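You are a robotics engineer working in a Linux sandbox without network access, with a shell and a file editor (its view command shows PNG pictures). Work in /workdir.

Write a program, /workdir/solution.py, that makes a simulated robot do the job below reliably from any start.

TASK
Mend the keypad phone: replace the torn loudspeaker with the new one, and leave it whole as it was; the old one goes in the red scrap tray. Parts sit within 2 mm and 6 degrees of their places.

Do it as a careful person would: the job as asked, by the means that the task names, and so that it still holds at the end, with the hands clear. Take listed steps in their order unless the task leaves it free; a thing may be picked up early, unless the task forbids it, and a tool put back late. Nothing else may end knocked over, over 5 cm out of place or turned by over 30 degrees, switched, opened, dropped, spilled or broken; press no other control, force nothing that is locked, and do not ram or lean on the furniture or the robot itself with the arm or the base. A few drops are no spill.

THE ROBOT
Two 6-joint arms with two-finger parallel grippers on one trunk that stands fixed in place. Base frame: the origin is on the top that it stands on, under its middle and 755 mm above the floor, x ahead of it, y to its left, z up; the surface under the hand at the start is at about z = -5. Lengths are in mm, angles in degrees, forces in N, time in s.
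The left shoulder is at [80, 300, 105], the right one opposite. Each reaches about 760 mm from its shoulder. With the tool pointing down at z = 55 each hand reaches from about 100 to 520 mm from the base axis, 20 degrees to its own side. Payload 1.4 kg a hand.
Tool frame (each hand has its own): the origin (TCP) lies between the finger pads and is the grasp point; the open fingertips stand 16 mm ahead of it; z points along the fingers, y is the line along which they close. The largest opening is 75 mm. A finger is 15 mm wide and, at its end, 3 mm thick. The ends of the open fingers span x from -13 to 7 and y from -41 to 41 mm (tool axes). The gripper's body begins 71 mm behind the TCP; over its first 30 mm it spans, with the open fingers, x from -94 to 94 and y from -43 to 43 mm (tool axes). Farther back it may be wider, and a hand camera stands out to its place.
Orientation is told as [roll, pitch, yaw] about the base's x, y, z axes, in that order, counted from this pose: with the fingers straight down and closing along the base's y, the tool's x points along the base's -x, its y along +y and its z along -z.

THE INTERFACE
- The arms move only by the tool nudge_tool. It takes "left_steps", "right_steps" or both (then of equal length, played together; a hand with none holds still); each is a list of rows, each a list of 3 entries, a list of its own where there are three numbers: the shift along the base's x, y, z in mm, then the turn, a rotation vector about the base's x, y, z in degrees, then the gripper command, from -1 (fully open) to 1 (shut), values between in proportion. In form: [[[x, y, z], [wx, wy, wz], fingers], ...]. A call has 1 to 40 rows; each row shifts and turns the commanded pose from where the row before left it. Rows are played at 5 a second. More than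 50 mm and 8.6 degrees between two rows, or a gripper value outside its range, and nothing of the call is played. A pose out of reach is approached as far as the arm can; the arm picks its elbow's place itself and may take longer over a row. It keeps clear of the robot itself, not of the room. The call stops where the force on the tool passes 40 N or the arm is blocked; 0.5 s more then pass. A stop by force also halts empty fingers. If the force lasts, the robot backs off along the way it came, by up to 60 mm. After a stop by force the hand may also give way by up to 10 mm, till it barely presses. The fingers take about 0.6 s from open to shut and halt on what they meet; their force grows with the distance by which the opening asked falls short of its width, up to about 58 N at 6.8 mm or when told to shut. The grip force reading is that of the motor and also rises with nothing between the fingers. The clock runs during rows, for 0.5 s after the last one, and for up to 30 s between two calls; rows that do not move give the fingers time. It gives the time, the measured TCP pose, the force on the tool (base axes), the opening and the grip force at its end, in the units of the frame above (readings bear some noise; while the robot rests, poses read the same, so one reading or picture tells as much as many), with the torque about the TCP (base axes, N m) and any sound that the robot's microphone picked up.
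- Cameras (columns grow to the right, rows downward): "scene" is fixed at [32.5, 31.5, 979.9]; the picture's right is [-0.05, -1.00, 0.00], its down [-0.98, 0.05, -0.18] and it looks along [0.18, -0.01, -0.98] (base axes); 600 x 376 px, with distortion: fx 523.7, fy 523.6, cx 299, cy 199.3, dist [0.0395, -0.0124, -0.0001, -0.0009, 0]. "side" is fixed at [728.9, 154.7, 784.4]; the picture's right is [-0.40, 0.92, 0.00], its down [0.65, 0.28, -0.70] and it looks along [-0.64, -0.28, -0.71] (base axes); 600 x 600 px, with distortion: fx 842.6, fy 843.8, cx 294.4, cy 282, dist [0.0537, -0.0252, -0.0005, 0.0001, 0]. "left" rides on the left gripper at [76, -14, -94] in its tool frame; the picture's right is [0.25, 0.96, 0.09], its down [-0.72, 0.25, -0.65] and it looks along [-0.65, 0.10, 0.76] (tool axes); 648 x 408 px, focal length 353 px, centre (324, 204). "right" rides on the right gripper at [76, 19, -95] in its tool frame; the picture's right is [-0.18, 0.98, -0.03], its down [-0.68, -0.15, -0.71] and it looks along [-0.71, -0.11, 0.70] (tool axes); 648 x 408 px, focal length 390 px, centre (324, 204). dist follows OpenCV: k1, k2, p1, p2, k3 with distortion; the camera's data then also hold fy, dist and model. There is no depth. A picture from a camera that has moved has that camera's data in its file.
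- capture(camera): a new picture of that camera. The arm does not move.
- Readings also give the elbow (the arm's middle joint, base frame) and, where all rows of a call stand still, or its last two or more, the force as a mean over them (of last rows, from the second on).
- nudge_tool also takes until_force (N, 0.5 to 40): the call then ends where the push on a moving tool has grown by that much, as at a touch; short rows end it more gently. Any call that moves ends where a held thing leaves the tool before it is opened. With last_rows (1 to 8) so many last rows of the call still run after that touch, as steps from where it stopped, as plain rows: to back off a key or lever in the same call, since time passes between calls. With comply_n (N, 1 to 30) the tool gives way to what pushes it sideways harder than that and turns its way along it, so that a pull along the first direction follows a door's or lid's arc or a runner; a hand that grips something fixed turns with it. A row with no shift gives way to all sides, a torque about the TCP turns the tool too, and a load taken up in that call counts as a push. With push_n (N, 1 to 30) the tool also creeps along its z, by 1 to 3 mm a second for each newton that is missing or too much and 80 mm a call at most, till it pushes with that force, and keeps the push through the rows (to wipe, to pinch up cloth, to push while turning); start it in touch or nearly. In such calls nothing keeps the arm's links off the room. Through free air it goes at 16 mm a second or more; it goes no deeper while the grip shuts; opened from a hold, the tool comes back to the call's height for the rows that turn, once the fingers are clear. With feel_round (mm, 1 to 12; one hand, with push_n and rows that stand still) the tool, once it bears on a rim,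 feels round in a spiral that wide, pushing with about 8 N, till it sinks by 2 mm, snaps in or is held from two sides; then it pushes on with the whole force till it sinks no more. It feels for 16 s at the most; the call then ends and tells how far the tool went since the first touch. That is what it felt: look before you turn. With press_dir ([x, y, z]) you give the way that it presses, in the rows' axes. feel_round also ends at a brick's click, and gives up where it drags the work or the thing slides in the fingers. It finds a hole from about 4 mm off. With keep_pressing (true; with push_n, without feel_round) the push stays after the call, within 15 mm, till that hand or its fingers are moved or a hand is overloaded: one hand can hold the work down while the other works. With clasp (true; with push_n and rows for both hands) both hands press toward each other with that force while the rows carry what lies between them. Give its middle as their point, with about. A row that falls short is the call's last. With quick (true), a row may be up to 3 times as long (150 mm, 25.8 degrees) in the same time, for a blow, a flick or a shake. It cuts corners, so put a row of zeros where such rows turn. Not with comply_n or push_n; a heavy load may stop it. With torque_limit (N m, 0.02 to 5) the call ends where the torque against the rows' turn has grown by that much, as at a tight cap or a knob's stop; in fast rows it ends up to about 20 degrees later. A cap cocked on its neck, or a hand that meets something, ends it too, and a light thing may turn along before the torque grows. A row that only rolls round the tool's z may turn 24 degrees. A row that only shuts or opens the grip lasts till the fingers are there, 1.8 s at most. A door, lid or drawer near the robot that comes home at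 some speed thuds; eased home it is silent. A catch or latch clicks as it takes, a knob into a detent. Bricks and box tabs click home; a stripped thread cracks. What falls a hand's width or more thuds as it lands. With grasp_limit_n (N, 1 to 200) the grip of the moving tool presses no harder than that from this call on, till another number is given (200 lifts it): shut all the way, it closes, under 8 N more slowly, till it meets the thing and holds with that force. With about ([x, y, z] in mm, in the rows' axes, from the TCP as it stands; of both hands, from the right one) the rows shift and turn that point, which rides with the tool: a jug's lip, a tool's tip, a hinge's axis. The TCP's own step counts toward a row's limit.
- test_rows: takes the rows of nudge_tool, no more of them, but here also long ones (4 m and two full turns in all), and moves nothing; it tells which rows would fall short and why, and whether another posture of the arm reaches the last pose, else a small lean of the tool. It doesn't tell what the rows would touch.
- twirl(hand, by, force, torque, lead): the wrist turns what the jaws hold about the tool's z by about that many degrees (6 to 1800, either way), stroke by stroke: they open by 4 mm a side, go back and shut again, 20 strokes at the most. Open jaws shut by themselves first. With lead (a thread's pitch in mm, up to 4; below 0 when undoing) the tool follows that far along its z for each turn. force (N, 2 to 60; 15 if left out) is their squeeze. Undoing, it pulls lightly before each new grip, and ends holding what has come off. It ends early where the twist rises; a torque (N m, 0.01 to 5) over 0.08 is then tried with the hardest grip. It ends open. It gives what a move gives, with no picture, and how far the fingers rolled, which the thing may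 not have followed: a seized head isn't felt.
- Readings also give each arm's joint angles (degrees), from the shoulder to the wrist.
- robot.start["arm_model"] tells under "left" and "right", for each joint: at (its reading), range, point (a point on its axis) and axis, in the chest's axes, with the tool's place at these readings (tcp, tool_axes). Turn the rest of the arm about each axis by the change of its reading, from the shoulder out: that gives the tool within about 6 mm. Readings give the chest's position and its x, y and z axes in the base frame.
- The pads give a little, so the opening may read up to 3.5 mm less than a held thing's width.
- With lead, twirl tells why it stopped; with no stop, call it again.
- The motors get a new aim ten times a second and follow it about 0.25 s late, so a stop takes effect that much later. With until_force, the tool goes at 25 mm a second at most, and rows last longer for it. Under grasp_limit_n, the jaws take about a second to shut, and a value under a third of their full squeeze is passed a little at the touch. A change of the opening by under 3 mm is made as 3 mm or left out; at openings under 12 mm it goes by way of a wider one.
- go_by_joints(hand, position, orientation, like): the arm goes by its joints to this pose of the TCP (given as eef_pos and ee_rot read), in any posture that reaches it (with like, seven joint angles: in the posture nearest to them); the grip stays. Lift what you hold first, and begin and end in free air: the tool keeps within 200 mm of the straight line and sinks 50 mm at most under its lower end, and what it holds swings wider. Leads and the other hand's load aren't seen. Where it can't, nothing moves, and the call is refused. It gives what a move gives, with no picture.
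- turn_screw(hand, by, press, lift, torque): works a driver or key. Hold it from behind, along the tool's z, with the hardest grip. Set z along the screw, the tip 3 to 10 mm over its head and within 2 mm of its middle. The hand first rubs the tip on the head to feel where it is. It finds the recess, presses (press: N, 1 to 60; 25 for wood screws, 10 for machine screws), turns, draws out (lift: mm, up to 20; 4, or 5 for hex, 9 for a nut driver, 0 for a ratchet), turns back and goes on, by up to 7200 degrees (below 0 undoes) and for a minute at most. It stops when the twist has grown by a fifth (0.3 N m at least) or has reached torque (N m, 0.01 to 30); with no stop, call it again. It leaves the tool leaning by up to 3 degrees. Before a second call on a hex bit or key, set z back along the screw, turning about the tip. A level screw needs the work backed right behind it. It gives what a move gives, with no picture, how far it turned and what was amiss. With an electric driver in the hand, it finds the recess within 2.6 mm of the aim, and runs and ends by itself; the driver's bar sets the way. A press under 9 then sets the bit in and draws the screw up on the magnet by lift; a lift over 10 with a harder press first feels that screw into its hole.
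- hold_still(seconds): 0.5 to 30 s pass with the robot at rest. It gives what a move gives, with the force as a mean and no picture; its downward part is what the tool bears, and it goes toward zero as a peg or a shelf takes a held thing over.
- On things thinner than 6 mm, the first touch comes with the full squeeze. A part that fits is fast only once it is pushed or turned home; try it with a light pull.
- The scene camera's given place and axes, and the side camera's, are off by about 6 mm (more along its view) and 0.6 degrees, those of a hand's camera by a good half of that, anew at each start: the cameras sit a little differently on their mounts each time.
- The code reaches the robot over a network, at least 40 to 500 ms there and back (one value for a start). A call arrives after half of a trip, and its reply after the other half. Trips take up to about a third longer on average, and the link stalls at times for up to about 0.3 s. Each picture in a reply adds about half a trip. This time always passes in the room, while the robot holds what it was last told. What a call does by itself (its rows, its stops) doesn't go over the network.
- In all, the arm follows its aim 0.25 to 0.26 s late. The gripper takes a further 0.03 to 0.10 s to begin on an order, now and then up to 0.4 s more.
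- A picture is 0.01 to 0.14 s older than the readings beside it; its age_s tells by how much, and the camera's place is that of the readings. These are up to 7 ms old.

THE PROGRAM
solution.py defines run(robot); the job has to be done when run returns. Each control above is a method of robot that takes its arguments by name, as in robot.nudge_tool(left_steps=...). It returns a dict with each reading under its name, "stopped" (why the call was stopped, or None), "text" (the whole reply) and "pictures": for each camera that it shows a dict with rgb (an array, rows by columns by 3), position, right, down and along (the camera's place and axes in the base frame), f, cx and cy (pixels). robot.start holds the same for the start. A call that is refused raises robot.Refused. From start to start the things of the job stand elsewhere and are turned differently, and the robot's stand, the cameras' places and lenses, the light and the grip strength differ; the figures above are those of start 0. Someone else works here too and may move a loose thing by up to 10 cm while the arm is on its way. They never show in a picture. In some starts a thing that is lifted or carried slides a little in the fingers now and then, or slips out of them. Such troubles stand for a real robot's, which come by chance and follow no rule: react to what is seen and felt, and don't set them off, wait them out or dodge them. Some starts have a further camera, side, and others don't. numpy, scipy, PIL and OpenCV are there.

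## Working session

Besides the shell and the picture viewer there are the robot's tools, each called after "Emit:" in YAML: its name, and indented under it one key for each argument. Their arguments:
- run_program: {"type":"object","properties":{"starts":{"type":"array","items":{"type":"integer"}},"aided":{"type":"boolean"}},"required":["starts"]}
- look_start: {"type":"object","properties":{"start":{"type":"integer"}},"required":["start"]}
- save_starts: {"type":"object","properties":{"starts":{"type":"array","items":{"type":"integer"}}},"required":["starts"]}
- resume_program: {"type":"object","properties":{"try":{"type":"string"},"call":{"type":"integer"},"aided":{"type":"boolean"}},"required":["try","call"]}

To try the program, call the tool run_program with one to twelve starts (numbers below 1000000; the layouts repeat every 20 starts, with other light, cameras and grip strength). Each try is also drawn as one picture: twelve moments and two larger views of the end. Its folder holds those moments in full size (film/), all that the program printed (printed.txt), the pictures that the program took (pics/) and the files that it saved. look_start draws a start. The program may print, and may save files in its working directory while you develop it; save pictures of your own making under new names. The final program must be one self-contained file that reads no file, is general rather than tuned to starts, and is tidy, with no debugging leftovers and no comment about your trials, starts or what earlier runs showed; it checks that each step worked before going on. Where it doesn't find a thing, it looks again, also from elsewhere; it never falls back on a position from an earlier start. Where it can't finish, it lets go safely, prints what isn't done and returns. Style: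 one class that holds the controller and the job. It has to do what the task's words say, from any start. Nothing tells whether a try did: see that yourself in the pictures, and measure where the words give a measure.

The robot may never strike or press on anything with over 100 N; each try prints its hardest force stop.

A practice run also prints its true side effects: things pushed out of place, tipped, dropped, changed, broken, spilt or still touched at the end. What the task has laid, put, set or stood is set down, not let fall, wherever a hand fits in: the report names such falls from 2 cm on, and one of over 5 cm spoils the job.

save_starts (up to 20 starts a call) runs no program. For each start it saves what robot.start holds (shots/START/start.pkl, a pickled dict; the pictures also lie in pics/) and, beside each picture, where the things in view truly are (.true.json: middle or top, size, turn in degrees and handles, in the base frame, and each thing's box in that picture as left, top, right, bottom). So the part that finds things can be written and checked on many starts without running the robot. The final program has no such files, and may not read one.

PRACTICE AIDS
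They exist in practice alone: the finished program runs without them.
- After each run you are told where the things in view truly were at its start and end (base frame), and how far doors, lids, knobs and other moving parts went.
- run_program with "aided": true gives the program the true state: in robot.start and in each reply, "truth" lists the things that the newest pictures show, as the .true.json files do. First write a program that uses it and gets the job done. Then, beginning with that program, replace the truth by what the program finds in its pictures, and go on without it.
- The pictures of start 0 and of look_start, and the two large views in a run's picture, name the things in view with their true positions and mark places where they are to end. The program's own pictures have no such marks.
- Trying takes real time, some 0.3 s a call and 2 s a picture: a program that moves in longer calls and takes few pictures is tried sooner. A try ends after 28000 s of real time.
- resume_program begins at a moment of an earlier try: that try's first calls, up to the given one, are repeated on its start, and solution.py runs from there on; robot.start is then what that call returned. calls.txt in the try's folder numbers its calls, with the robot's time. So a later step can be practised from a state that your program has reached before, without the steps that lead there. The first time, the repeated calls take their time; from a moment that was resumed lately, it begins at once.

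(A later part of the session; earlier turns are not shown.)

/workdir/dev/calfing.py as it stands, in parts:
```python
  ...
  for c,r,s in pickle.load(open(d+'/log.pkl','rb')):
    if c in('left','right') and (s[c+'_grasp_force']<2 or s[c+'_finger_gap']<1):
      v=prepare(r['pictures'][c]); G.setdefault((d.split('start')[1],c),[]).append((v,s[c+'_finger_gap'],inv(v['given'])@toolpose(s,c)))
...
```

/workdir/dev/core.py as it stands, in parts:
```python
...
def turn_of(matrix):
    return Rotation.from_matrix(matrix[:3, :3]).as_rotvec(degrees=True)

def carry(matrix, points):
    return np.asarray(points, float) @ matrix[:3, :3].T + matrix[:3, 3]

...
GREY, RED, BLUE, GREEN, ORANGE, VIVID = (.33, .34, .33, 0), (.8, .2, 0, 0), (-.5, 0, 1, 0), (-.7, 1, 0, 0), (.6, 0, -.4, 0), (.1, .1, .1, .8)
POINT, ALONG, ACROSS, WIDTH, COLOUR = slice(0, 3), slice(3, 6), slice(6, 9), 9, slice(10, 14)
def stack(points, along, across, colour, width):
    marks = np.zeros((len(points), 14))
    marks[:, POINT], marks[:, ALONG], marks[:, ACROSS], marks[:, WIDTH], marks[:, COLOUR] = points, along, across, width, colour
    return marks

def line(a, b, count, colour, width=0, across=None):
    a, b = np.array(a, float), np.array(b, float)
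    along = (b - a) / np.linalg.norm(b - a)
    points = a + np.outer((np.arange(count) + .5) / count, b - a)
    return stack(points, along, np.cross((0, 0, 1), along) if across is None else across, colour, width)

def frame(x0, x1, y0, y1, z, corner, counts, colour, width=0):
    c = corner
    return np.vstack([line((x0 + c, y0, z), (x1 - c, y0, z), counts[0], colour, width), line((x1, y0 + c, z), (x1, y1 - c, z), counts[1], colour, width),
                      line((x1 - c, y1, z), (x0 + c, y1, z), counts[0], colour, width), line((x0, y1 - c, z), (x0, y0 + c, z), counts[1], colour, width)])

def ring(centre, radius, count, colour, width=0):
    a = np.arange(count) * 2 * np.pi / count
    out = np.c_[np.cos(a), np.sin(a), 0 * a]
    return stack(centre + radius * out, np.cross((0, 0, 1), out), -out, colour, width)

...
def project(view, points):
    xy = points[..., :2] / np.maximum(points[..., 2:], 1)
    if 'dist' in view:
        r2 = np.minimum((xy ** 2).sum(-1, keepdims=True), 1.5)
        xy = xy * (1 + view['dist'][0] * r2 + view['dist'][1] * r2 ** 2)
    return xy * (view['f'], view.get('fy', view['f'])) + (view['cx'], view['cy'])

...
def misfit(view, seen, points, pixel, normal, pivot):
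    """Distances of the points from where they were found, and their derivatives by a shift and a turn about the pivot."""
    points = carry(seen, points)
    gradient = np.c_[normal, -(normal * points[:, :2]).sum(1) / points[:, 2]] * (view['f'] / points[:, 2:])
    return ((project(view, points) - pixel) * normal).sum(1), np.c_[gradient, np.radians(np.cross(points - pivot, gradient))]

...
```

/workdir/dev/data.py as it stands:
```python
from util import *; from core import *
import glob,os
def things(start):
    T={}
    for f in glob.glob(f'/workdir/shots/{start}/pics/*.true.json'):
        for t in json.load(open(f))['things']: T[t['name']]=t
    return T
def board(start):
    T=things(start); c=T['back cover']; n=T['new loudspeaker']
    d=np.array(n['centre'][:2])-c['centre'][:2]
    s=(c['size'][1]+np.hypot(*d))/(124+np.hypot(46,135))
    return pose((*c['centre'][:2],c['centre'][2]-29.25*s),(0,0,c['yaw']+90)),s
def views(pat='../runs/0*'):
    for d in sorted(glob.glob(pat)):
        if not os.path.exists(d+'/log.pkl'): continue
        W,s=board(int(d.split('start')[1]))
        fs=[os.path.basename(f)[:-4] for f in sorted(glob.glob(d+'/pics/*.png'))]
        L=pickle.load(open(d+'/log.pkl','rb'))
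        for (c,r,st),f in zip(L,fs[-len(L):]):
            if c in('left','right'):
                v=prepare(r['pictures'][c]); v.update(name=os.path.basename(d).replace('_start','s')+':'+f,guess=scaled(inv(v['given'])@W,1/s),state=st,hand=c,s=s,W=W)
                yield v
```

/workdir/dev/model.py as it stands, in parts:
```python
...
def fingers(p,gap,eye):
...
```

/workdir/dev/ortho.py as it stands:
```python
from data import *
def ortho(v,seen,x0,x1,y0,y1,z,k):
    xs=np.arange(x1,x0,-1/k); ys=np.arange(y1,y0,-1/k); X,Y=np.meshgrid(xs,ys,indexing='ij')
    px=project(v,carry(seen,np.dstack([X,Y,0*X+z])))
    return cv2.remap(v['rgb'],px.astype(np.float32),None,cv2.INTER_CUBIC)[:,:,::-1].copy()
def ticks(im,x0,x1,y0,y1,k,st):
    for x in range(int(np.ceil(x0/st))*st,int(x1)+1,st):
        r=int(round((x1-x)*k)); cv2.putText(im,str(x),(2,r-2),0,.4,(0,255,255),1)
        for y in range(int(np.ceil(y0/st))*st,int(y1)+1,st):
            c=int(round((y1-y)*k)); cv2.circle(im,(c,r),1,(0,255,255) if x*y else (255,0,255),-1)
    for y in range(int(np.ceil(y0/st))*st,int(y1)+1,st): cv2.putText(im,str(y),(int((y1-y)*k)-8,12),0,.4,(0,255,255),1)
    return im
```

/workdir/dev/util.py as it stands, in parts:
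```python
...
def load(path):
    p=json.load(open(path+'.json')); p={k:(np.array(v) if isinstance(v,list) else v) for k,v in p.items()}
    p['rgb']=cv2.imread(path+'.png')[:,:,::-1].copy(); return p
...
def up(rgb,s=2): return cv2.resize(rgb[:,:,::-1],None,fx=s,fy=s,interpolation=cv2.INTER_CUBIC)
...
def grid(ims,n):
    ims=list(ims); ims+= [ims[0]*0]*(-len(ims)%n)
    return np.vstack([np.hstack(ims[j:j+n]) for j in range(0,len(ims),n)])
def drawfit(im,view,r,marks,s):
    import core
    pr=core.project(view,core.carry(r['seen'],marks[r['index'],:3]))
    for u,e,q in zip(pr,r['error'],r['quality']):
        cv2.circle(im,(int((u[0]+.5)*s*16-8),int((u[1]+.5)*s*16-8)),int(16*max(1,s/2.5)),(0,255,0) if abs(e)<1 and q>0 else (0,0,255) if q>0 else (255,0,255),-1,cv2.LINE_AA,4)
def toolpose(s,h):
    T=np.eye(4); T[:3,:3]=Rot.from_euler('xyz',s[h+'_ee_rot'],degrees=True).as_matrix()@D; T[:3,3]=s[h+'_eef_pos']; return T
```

View /workdir/view/a.png

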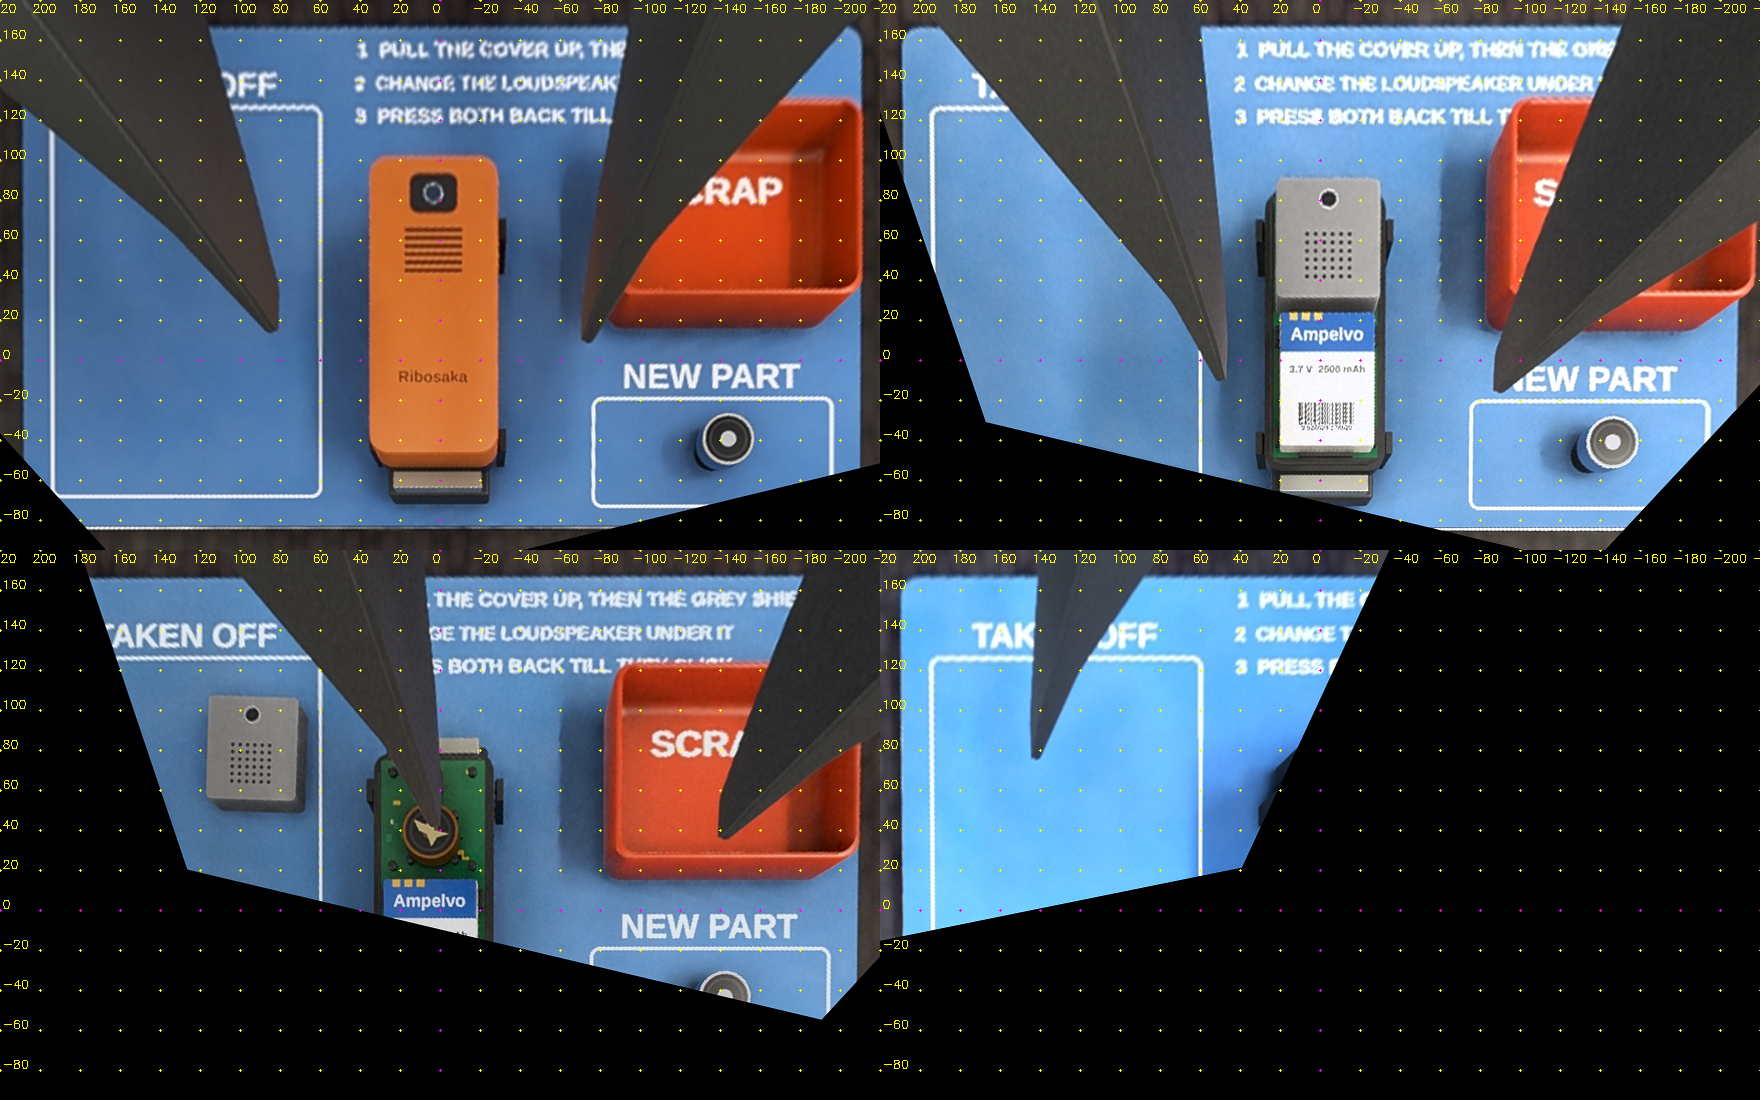

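```bash
cd /workdir/dev && cat > bundle.py <<'EOF'
from data import *
def bundle(p,keys,items,reaches,soft=3.,verbose=True):
    """items: dicts with view, seen, make(p,eye)"""
    p=dict(p); p0=dict(p)
    for reach in reaches:
        H=np.eye(len(keys))/soft**2; g=np.array([p[k]-p0[k] for k in keys])/soft**2; E=[]
        for it in items:
            v=it['view']; eye=inv(it['seen'])[:3,3]; M=it['make'](p,eye)
            r=fit(v,it['seen'],M,M[:,:3].mean(0),(15,5),(reach,)); it['seen']=r['seen']; it['r']=r; it['M']=M
            ix=r['index']; e,Jx=misfit(v,r['seen'],M[ix,:3],r['pixel'],r['normal'],carry(r['seen'],M[:,:3].mean(0)))
            Jp=np.zeros((len(ix),len(keys)))
            for j,k in enumerate(keys):
                M2=it['make'](dict(p,**{k:p[k]+.01}),eye)
                if M2.shape==M.shape: Jp[:,j]=(misfit(v,r['seen'],M2[ix,:3],r['pixel'],r['normal'],0)[0]-e)/.01
            Jp[abs(Jp)>100]=0
            sp=max(.6,reach/3); w=r['quality']/(1+(e/sp)**2)**2
            A=(Jx.T*w)@Jx+np.eye(6)*1e-3; B=(Jx.T*w)@Jp
            H+=(Jp.T*w)@Jp-B.T@np.linalg.solve(A,B); g+=Jp.T@(w*e)-B.T@np.linalg.solve(A,Jx.T@(w*e)); E+=list(abs(e[r['quality']>.5]))
        d=-np.linalg.solve(H,g)
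        for k,x in zip(keys,d): p[k]+=x
    if verbose: print('med',np.median(E).round(3),len(E),', '.join(f'{k}={p[k]:.2f}' for k in keys))
    return p
EOF
cat > t3.py <<'EOF'
from bundle import *; from model import *
S=pickle.load(open('seen.pkl','rb'))
items=[dict(view=v,seen=S[v['name']],make=lambda p,eye:mat(p)) for v in views()]
p=bundle(P0,'m1 my a0 b0 b1 b3'.split(),items,(4,3,2,2))
p=bundle(dict(P0,a3=194.5,b2=-194.5),'m1 my a0 a2 b0 b1 b3'.split(),items,(4,3,2,2))
pickle.dump({it['view']['name']:it['seen'] for it in items},open('seen.pkl','wb'))
EOF
python3 t3.py
cat > t2.py <<'EOF'
from ortho import *
S=pickle.load(open('seen.pkl','rb')); V={v['name']:v for v in views()}
b=(-70,70,-32,32); k=6
ims=[ticks(ortho(V[n],S[n],*b,z,k),*b,k,10) for n,z in (('003s0:007_left',36.5),('006s0:045_right',34),('006s0:041_right',32),('008s0:153_right',24),('008s0:117_right',31))]
cv2.imwrite('../view/a.png',grid(ims,5))
EOF
python3 t2.py
```

```text
med 0.044 16873 m1=165.69, my=208.67, a0=-67.43, b0=-72.35, b1=-18.79, b3=-75.96
med 0.043 16878 m1=165.77, my=209.17, a0=-67.81, a2=60.48, b0=-72.92, b1=-19.20, b3=-75.80
```

View /workdir/view/a.png

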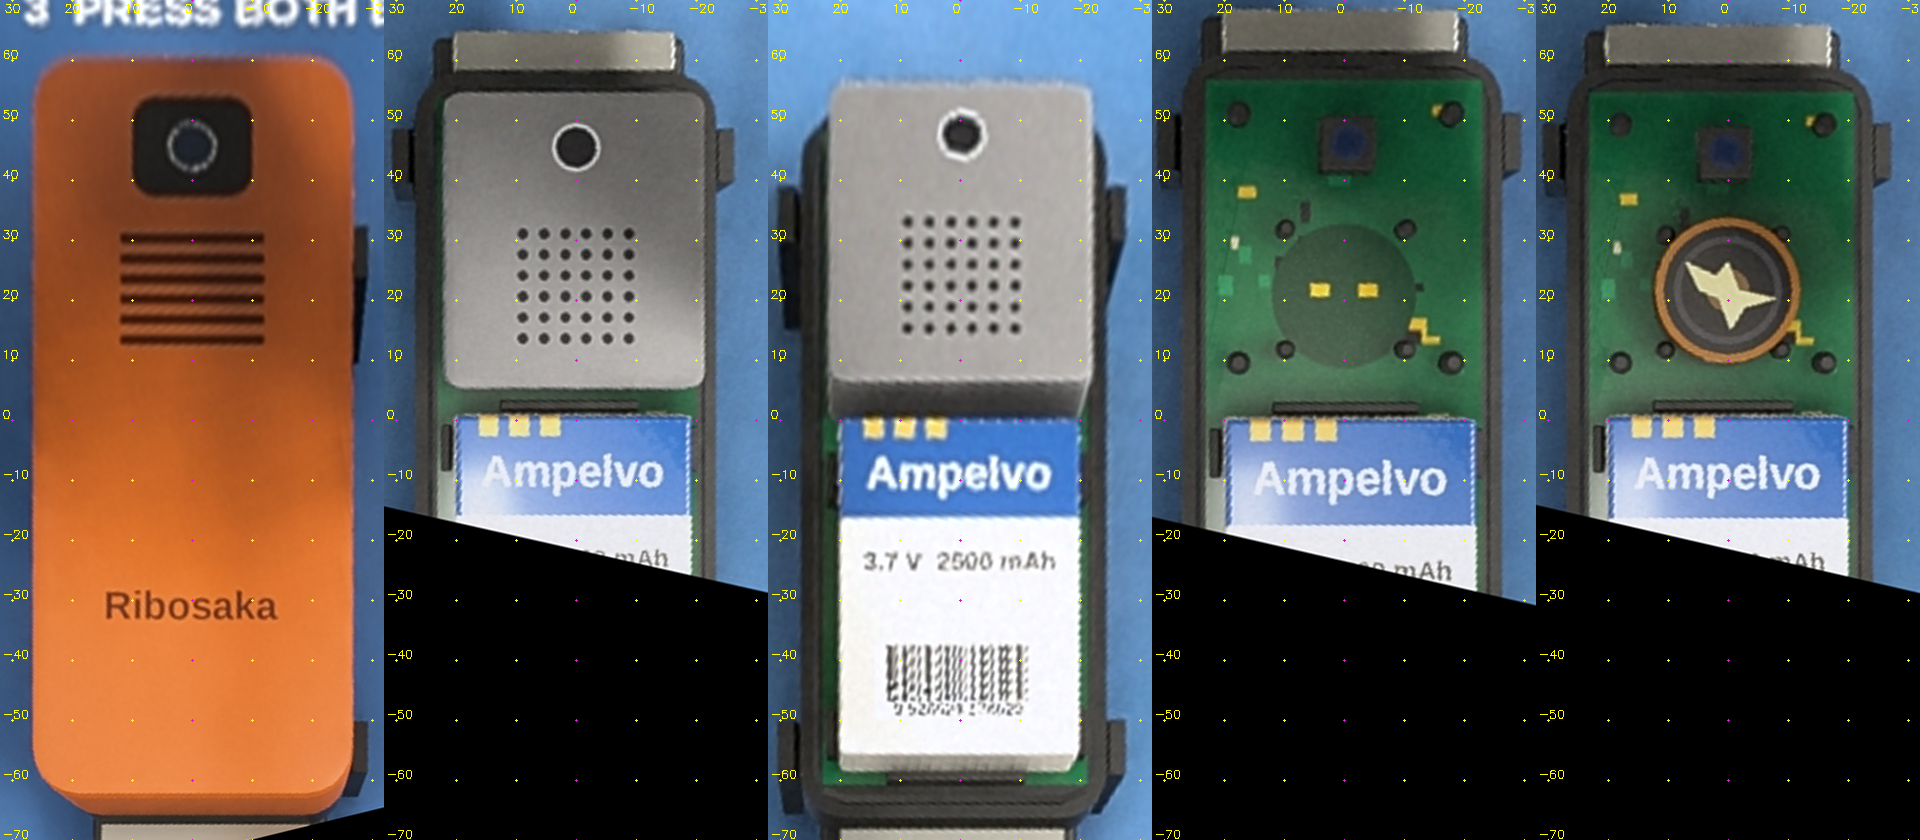

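```bash
cd /workdir/dev && cat > t2.py <<'EOF'
from ortho import *; from model import *
S=pickle.load(open('seen.pkl','rb')); V={v['name']:v for v in views()}
p=dict(P0,xf=5.59,xb=-5.64,t0=2.87,xk=7.76,tk=6.43,zk=-13.66,xe=8.15,te=10.37,xr=-22.75,tr=.13)
ims=[]
for n in ('010s15:020_left','010s15:022_left','010s15:024_left','007s0:051_right'):
    v=V[n]; g=inv(v['given'])@toolpose(v['state'],v['hand']); M=fingers(p,v['state'][v['hand']+'_finger_gap'],inv(g)[:3,3])
    r=fit(v,g,M,inv(g)[:3,3],(4,.4),(16,8,4,2)); im=up(np.clip(v['rgb']*1.6,0,255).astype(np.uint8),3); drawfit(im,v,r,M,3)
    c=(project(v,carry(r['seen'],(0,0,16)))*3).astype(int); w=470 if n.endswith('020_left') else 230
    im=cv2.copyMakeBorder(im,200,200,200,200,0); c+=200
    ims.append(im[c[1]-110:c[1]+390,c[0]-w:c[0]+w]); print(inv(r['seen'])[:3,3]-inv(g)[:3,3],turn_of(r['seen']@inv(g)))
a=np.hstack(ims)
b=(-66,-26,-155,-115); k=11
o=[ticks(ortho(V[n],S[n],*b,15,k),*b,k,5) for n in ('008s0:119_right','008s0:122_right','008s0:124_right','006s0:041_right')]
o=np.hstack(o); o=cv2.copyMakeBorder(o,0,0,0,a.shape[1]-o.shape[1],0)
cv2.imwrite('../view/a.png',np.vstack([a,o]))
EOF
python3 t2.py
```

```text
[-1.68 -0.62 -2.09] [0.35 0.58 0.09]
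[-3.98  0.46 -1.48] [-0.36  0.75  0.19]
[-1.61 -1.82 -2.58] [ 0.1  -0.18 -0.19]
[-5.89 -0.79  0.7 ] [-0.92 -0.76  0.03]
```

View /workdir/view/a.png

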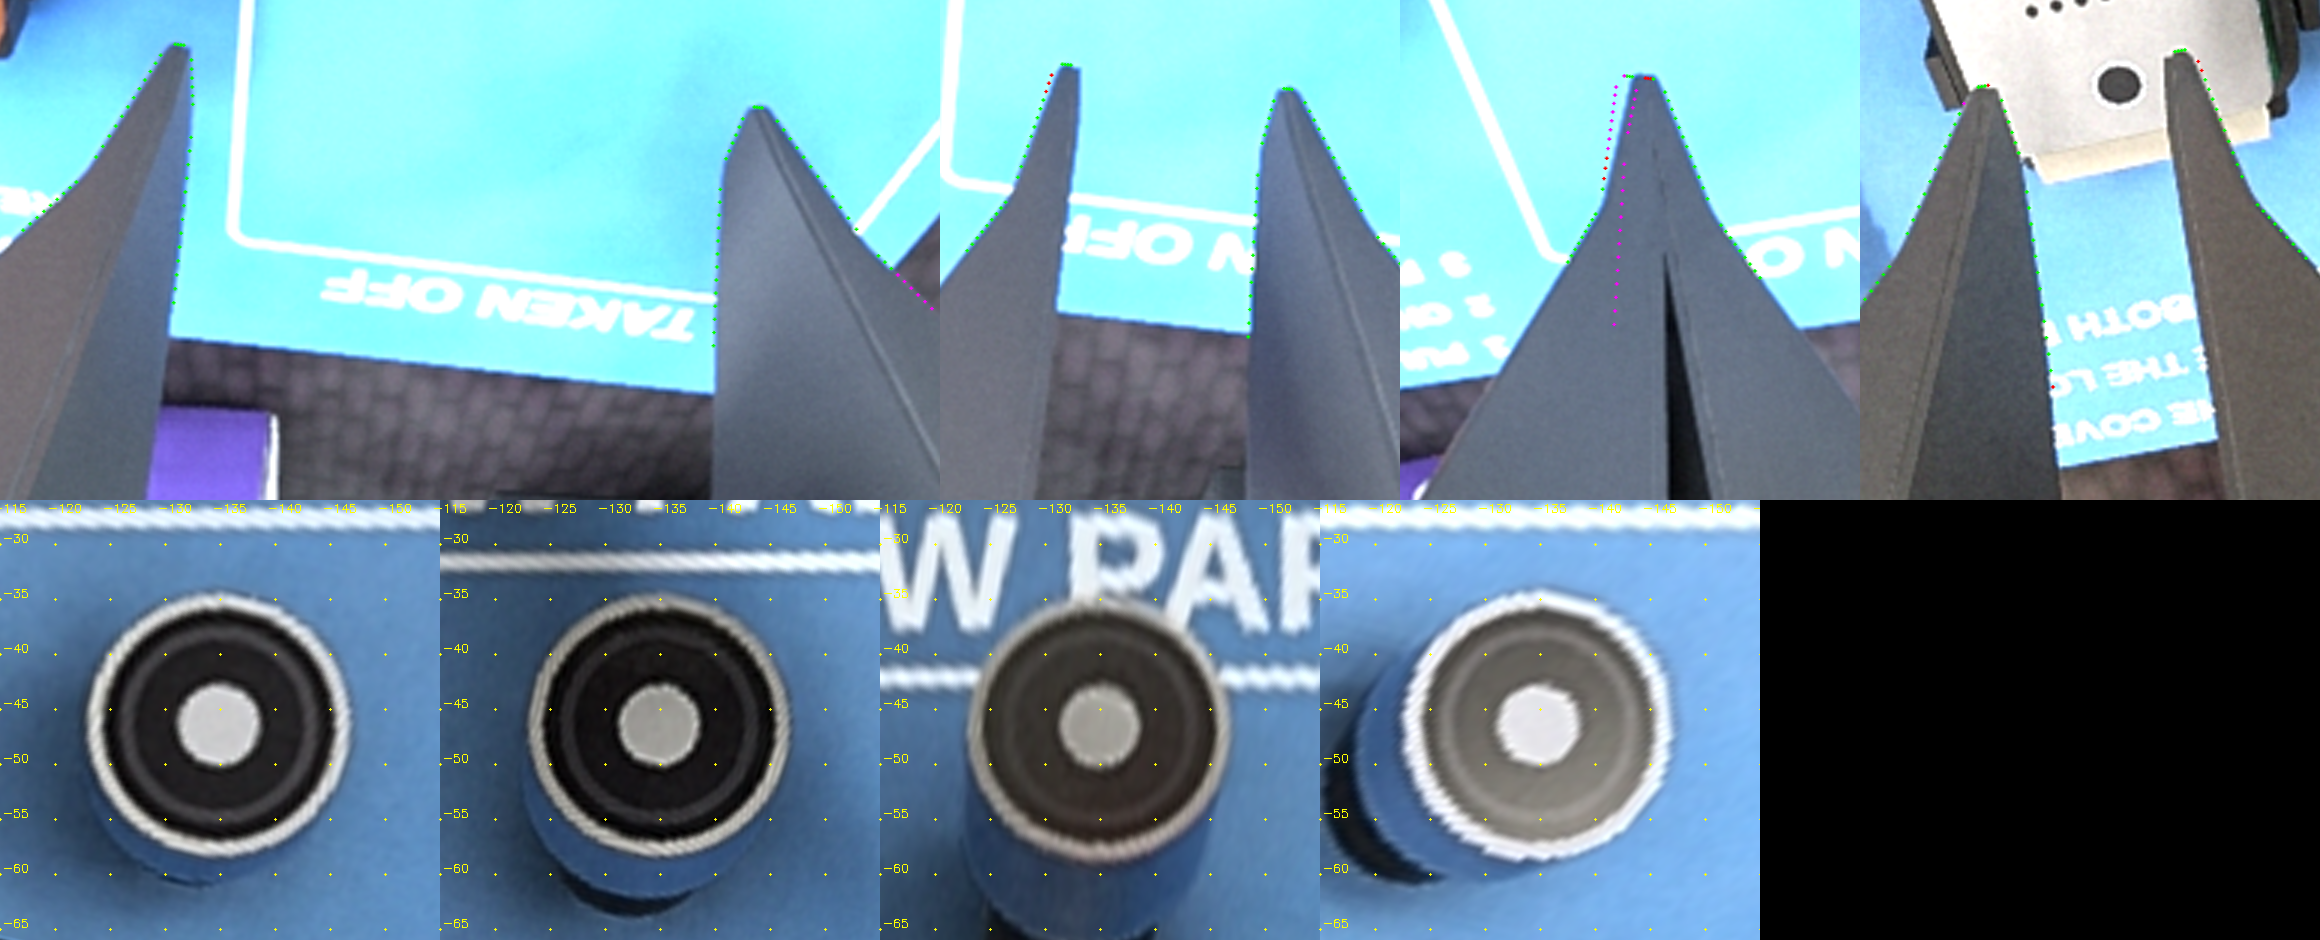

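```bash
cd /workdir/dev && sed -i "s/and (s\[c+'_grasp_force'\]<2 or s\[c+'_finger_gap'\]<1)/and s[c+'_finger_gap']>70/" calfing.py && python3 calfing.py | tail -15
cat > model.py <<'EOF'
from core import *
neg=lambda c: tuple(-np.array(c))
P0=dict(m1=165.8,my=209.2,a0=-67.8,a1=126,a2=60.5,a3=194.5,b0=-72.9,b1=-19.2,b2=-194.5,b3=-75.8,ar=5,
  cz=36.5,cx=62,cy=27,cxb=62,cyb=27,cb=14.5,w0=37.5,w1=54.5,wy=10,g0=13.5,gp=3.4,gy=12,cl=46,cr=3.8,
  sz=34,sx=31,sl=25,sw=22,d0=-17.7,dp=3.5,sc=15,sr=3.7,
  pz=24,p1=57,py=23,kx=22,bz=32,l0=-16,l1=1,l2=-55,ly=20,
  oz=31,ox=22,orr=11,oi=10.2,nz=15,nx=-46,ny=-135,nr=11,ni=10.2,nd=3.7)
def lift(m,*d):
    m=m.copy(); m[:,:3]+=d; return m
def mat(p):
    return np.vstack([frame(p['a0'],p['a1'],p['a2'],p['a3'],0,7,(60,40),RED,1.6),frame(p['b0'],p['b1'],p['b2'],p['b3'],0,7,(16,36),RED,1.6),
      frame(-83,p['m1'],-p['my'],p['my'],0,12,(40,90),BLUE)[:170]])
def cover(p,eye):
    o=frame(-p['cx'],p['cx'],-p['cy'],p['cy'],0,9,(26,12),ORANGE); b=frame(-p['cxb'],p['cxb'],-p['cyb'],p['cyb'],-p['cb'],9,(26,12),ORANGE)
    near=((eye-o[:,POINT])*o[:,ACROSS]).sum(1)<0; o[near]=b[near]
    return np.vstack([o,frame(p['w0'],p['w1'],-p['wy'],p['wy'],0,4,(5,5),neg(RED)),ring((p['cl'],0,0),p['cr'],10,GREY,.8)]+[line((p['g0']+k*p['gp'],-10,0),(p['g0']+k*p['gp'],10,0),6,neg(RED),1.4) for k in range(6)])
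def shield(p):
    d=np.array([(p['d0']+i*p['dp'],(j-2.5)*p['dp'],0) for i in range(6) for j in range(6)])
    return np.vstack([frame(-p['sl'],p['sl'],-p['sw'],p['sw'],0,4,(14,14),RED),stack(d,(1,0,0),(0,1,0),neg(GREY),1.6),stack(d,(0,1,0),(1,0,0),neg(GREY),1.6),ring((p['sc'],0,0),p['sr'],16,GREY,.7)])
def inside(p):
    z=p['bz']
    return np.vstack([frame(-2,p['p1'],-p['py'],p['py'],p['pz'],4,(16,12),GREEN)[:44],line((p['l0'],-18,z),(p['l0'],18,z),14,RED),
      line((p['l1'],-18,z),(p['l1'],1,z),8,BLUE),line((-14,-p['ly'],z),(-1,-p['ly'],z),5,BLUE),line((-1,p['ly'],z),(-14,p['ly'],z),5,BLUE)])
def pads(p):
    d=[(p['kx'],4,p['pz']),(p['kx'],-4,p['pz'])]*4
    return np.vstack([stack(d,(1,0,0),(0,1,0),RED,3),stack(d,(0,1,0),(1,0,0),RED,2)])
def torn(p): return np.vstack([ring((0,0,0),p['orr'],36,RED,1.6),ring((0,0,0),p['oi'],36,neg(RED))])
def new(p): return np.vstack([ring((0,0,0),p['nr'],36,RED,1.6),ring((0,0,0),p['ni'],36,neg(RED)),ring((0,0,0),p['nd'],16,GREY)])
EOF
cat > t3.py <<'EOF'
from bundle import *; from model import *
S=pickle.load(open('seen.pkl','rb'))
def maker(n):
    run,k=int(n[:3]),int(n.split(':')[1][:3])
    def make(p,eye):
        o=[mat(p),lift(new(p),p['nx'],p['ny'],p['nz'])]
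        if run==10 or (run==3 and k<11) or (run==4 and k<18) or (run==5 and k<13): o+=[lift(cover(p,eye),0,0,p['cz'])]
        if run in(6,7,8): o+=[inside(p)]
        if run==6 or (run==7 and k<80): o+=[lift(shield(p),p['sx'],0,p['sz'])]
        if (run==7 and k>90) or (run==8 and k<131): o+=[lift(torn(p),p['ox'],0,p['oz'])]
        if run==8 and k>135: o+=[pads(p)]
        return np.vstack(o)
    return make
items=[dict(view=v,seen=S[v['name']],make=maker(v['name'])) for v in views()]
p=bundle(P0,[k for k in P0 if k not in('nx','ny')],items,(6,4,3,2,2,2))
pickle.dump({it['view']['name']:it['seen'] for it in items},open('seen2.pkl','wb'))
ims=[]
for it in items:
    if it['view']['name'] in('003s0:007_left','007s0:074_right','008s0:130_right','008s0:150_right'):
        im=up(it['view']['rgb'],1.5); drawfit(im,it['view'],it['r'],it['M'],1.5); ims.append(im)
cv2.imwrite('../view/a.png',grid(ims,2))
EOF
python3 t3.py
```

```text
2 0.1076253576221621 {'xf': 6.17, 'xb': -5.1, 't0': 2.83, 'xk': 6.52, 'tk': 7.47, 'zk': -11.57, 'xe': 6.84, 'te': 12.36, 'xr': -22.85, 'tr': 0.24}
('12', 'right') [ 3.24 -0.26 -1.59] [-0.04 -0.4   0.4 ]
('12', 'left') [-1.63  0.04  2.45] [ 0.14  0.03 -0.05]
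('15', 'right') [ 1.27  3.41 -0.49] [ 0.09  0.09 -0.11]
('15', 'left') [-0.97 -1.53 -1.68] [ 0.57  0.2  -0.04]
('17', 'right') [-3.62  4.96 -5.2 ] [-1.87  0.    3.98]
('17', 'left') [1.53 2.63 1.15] [-0.1   0.05  0.09]
('2', 'right') [0.39 2.59 3.12] [ 0.48 -0.28  0.09]
('2', 'left') [ 2.41  2.78 -2.81] [-0.   -0.18  0.15]
('3', 'right') [-2.66  0.46  1.67] [ 0.45  0.07 -0.06]
('3', 'left') [-1.74  0.22 -0.29] [-0.1  0.2  0.1]
('6', 'right') [1.32 0.25 3.13] [-0.05 -0.26  0.17]
('6', 'left') [ 1.19 -0.34  3.25] [-0.11 -0.14 -0.17]
('0', 'left') [ 4.51 -1.55 -1.86] [-0.15  0.21 -0.04]
('0', 'right') [-2.32  0.83 -1.31] [-0.24 -0.37  0.18]
med 0.06 26051 m1=165.91, my=209.12, a0=-67.52, a1=126.16, a2=60.45, a3=194.44, b0=-72.59, b1=-18.87, b2=-194.73, b3=-75.85, ar=5.00, cz=36.63, cx=61.18, cy=26.54, cxb=62.05, cyb=27.14, cb=14.67, w0=37.44, w1=53.95, wy=9.91, g0=13.62, gp=3.37, gy=12.00, cl=45.77, cr=3.71, sz=33.99, sx=31.08, sl=25.58, sw=21.99, d0=-17.19, dp=3.51, sc=14.69, sr=3.68, pz=24.13, p1=56.96, py=23.07, kx=22.01, bz=31.60, l0=-15.77, l1=0.80, l2=-55.00, ly=20.08, oz=31.07, ox=21.92, orr=11.30, oi=10.58, nz=14.83, nr=11.31, ni=10.56, nd=3.66
```

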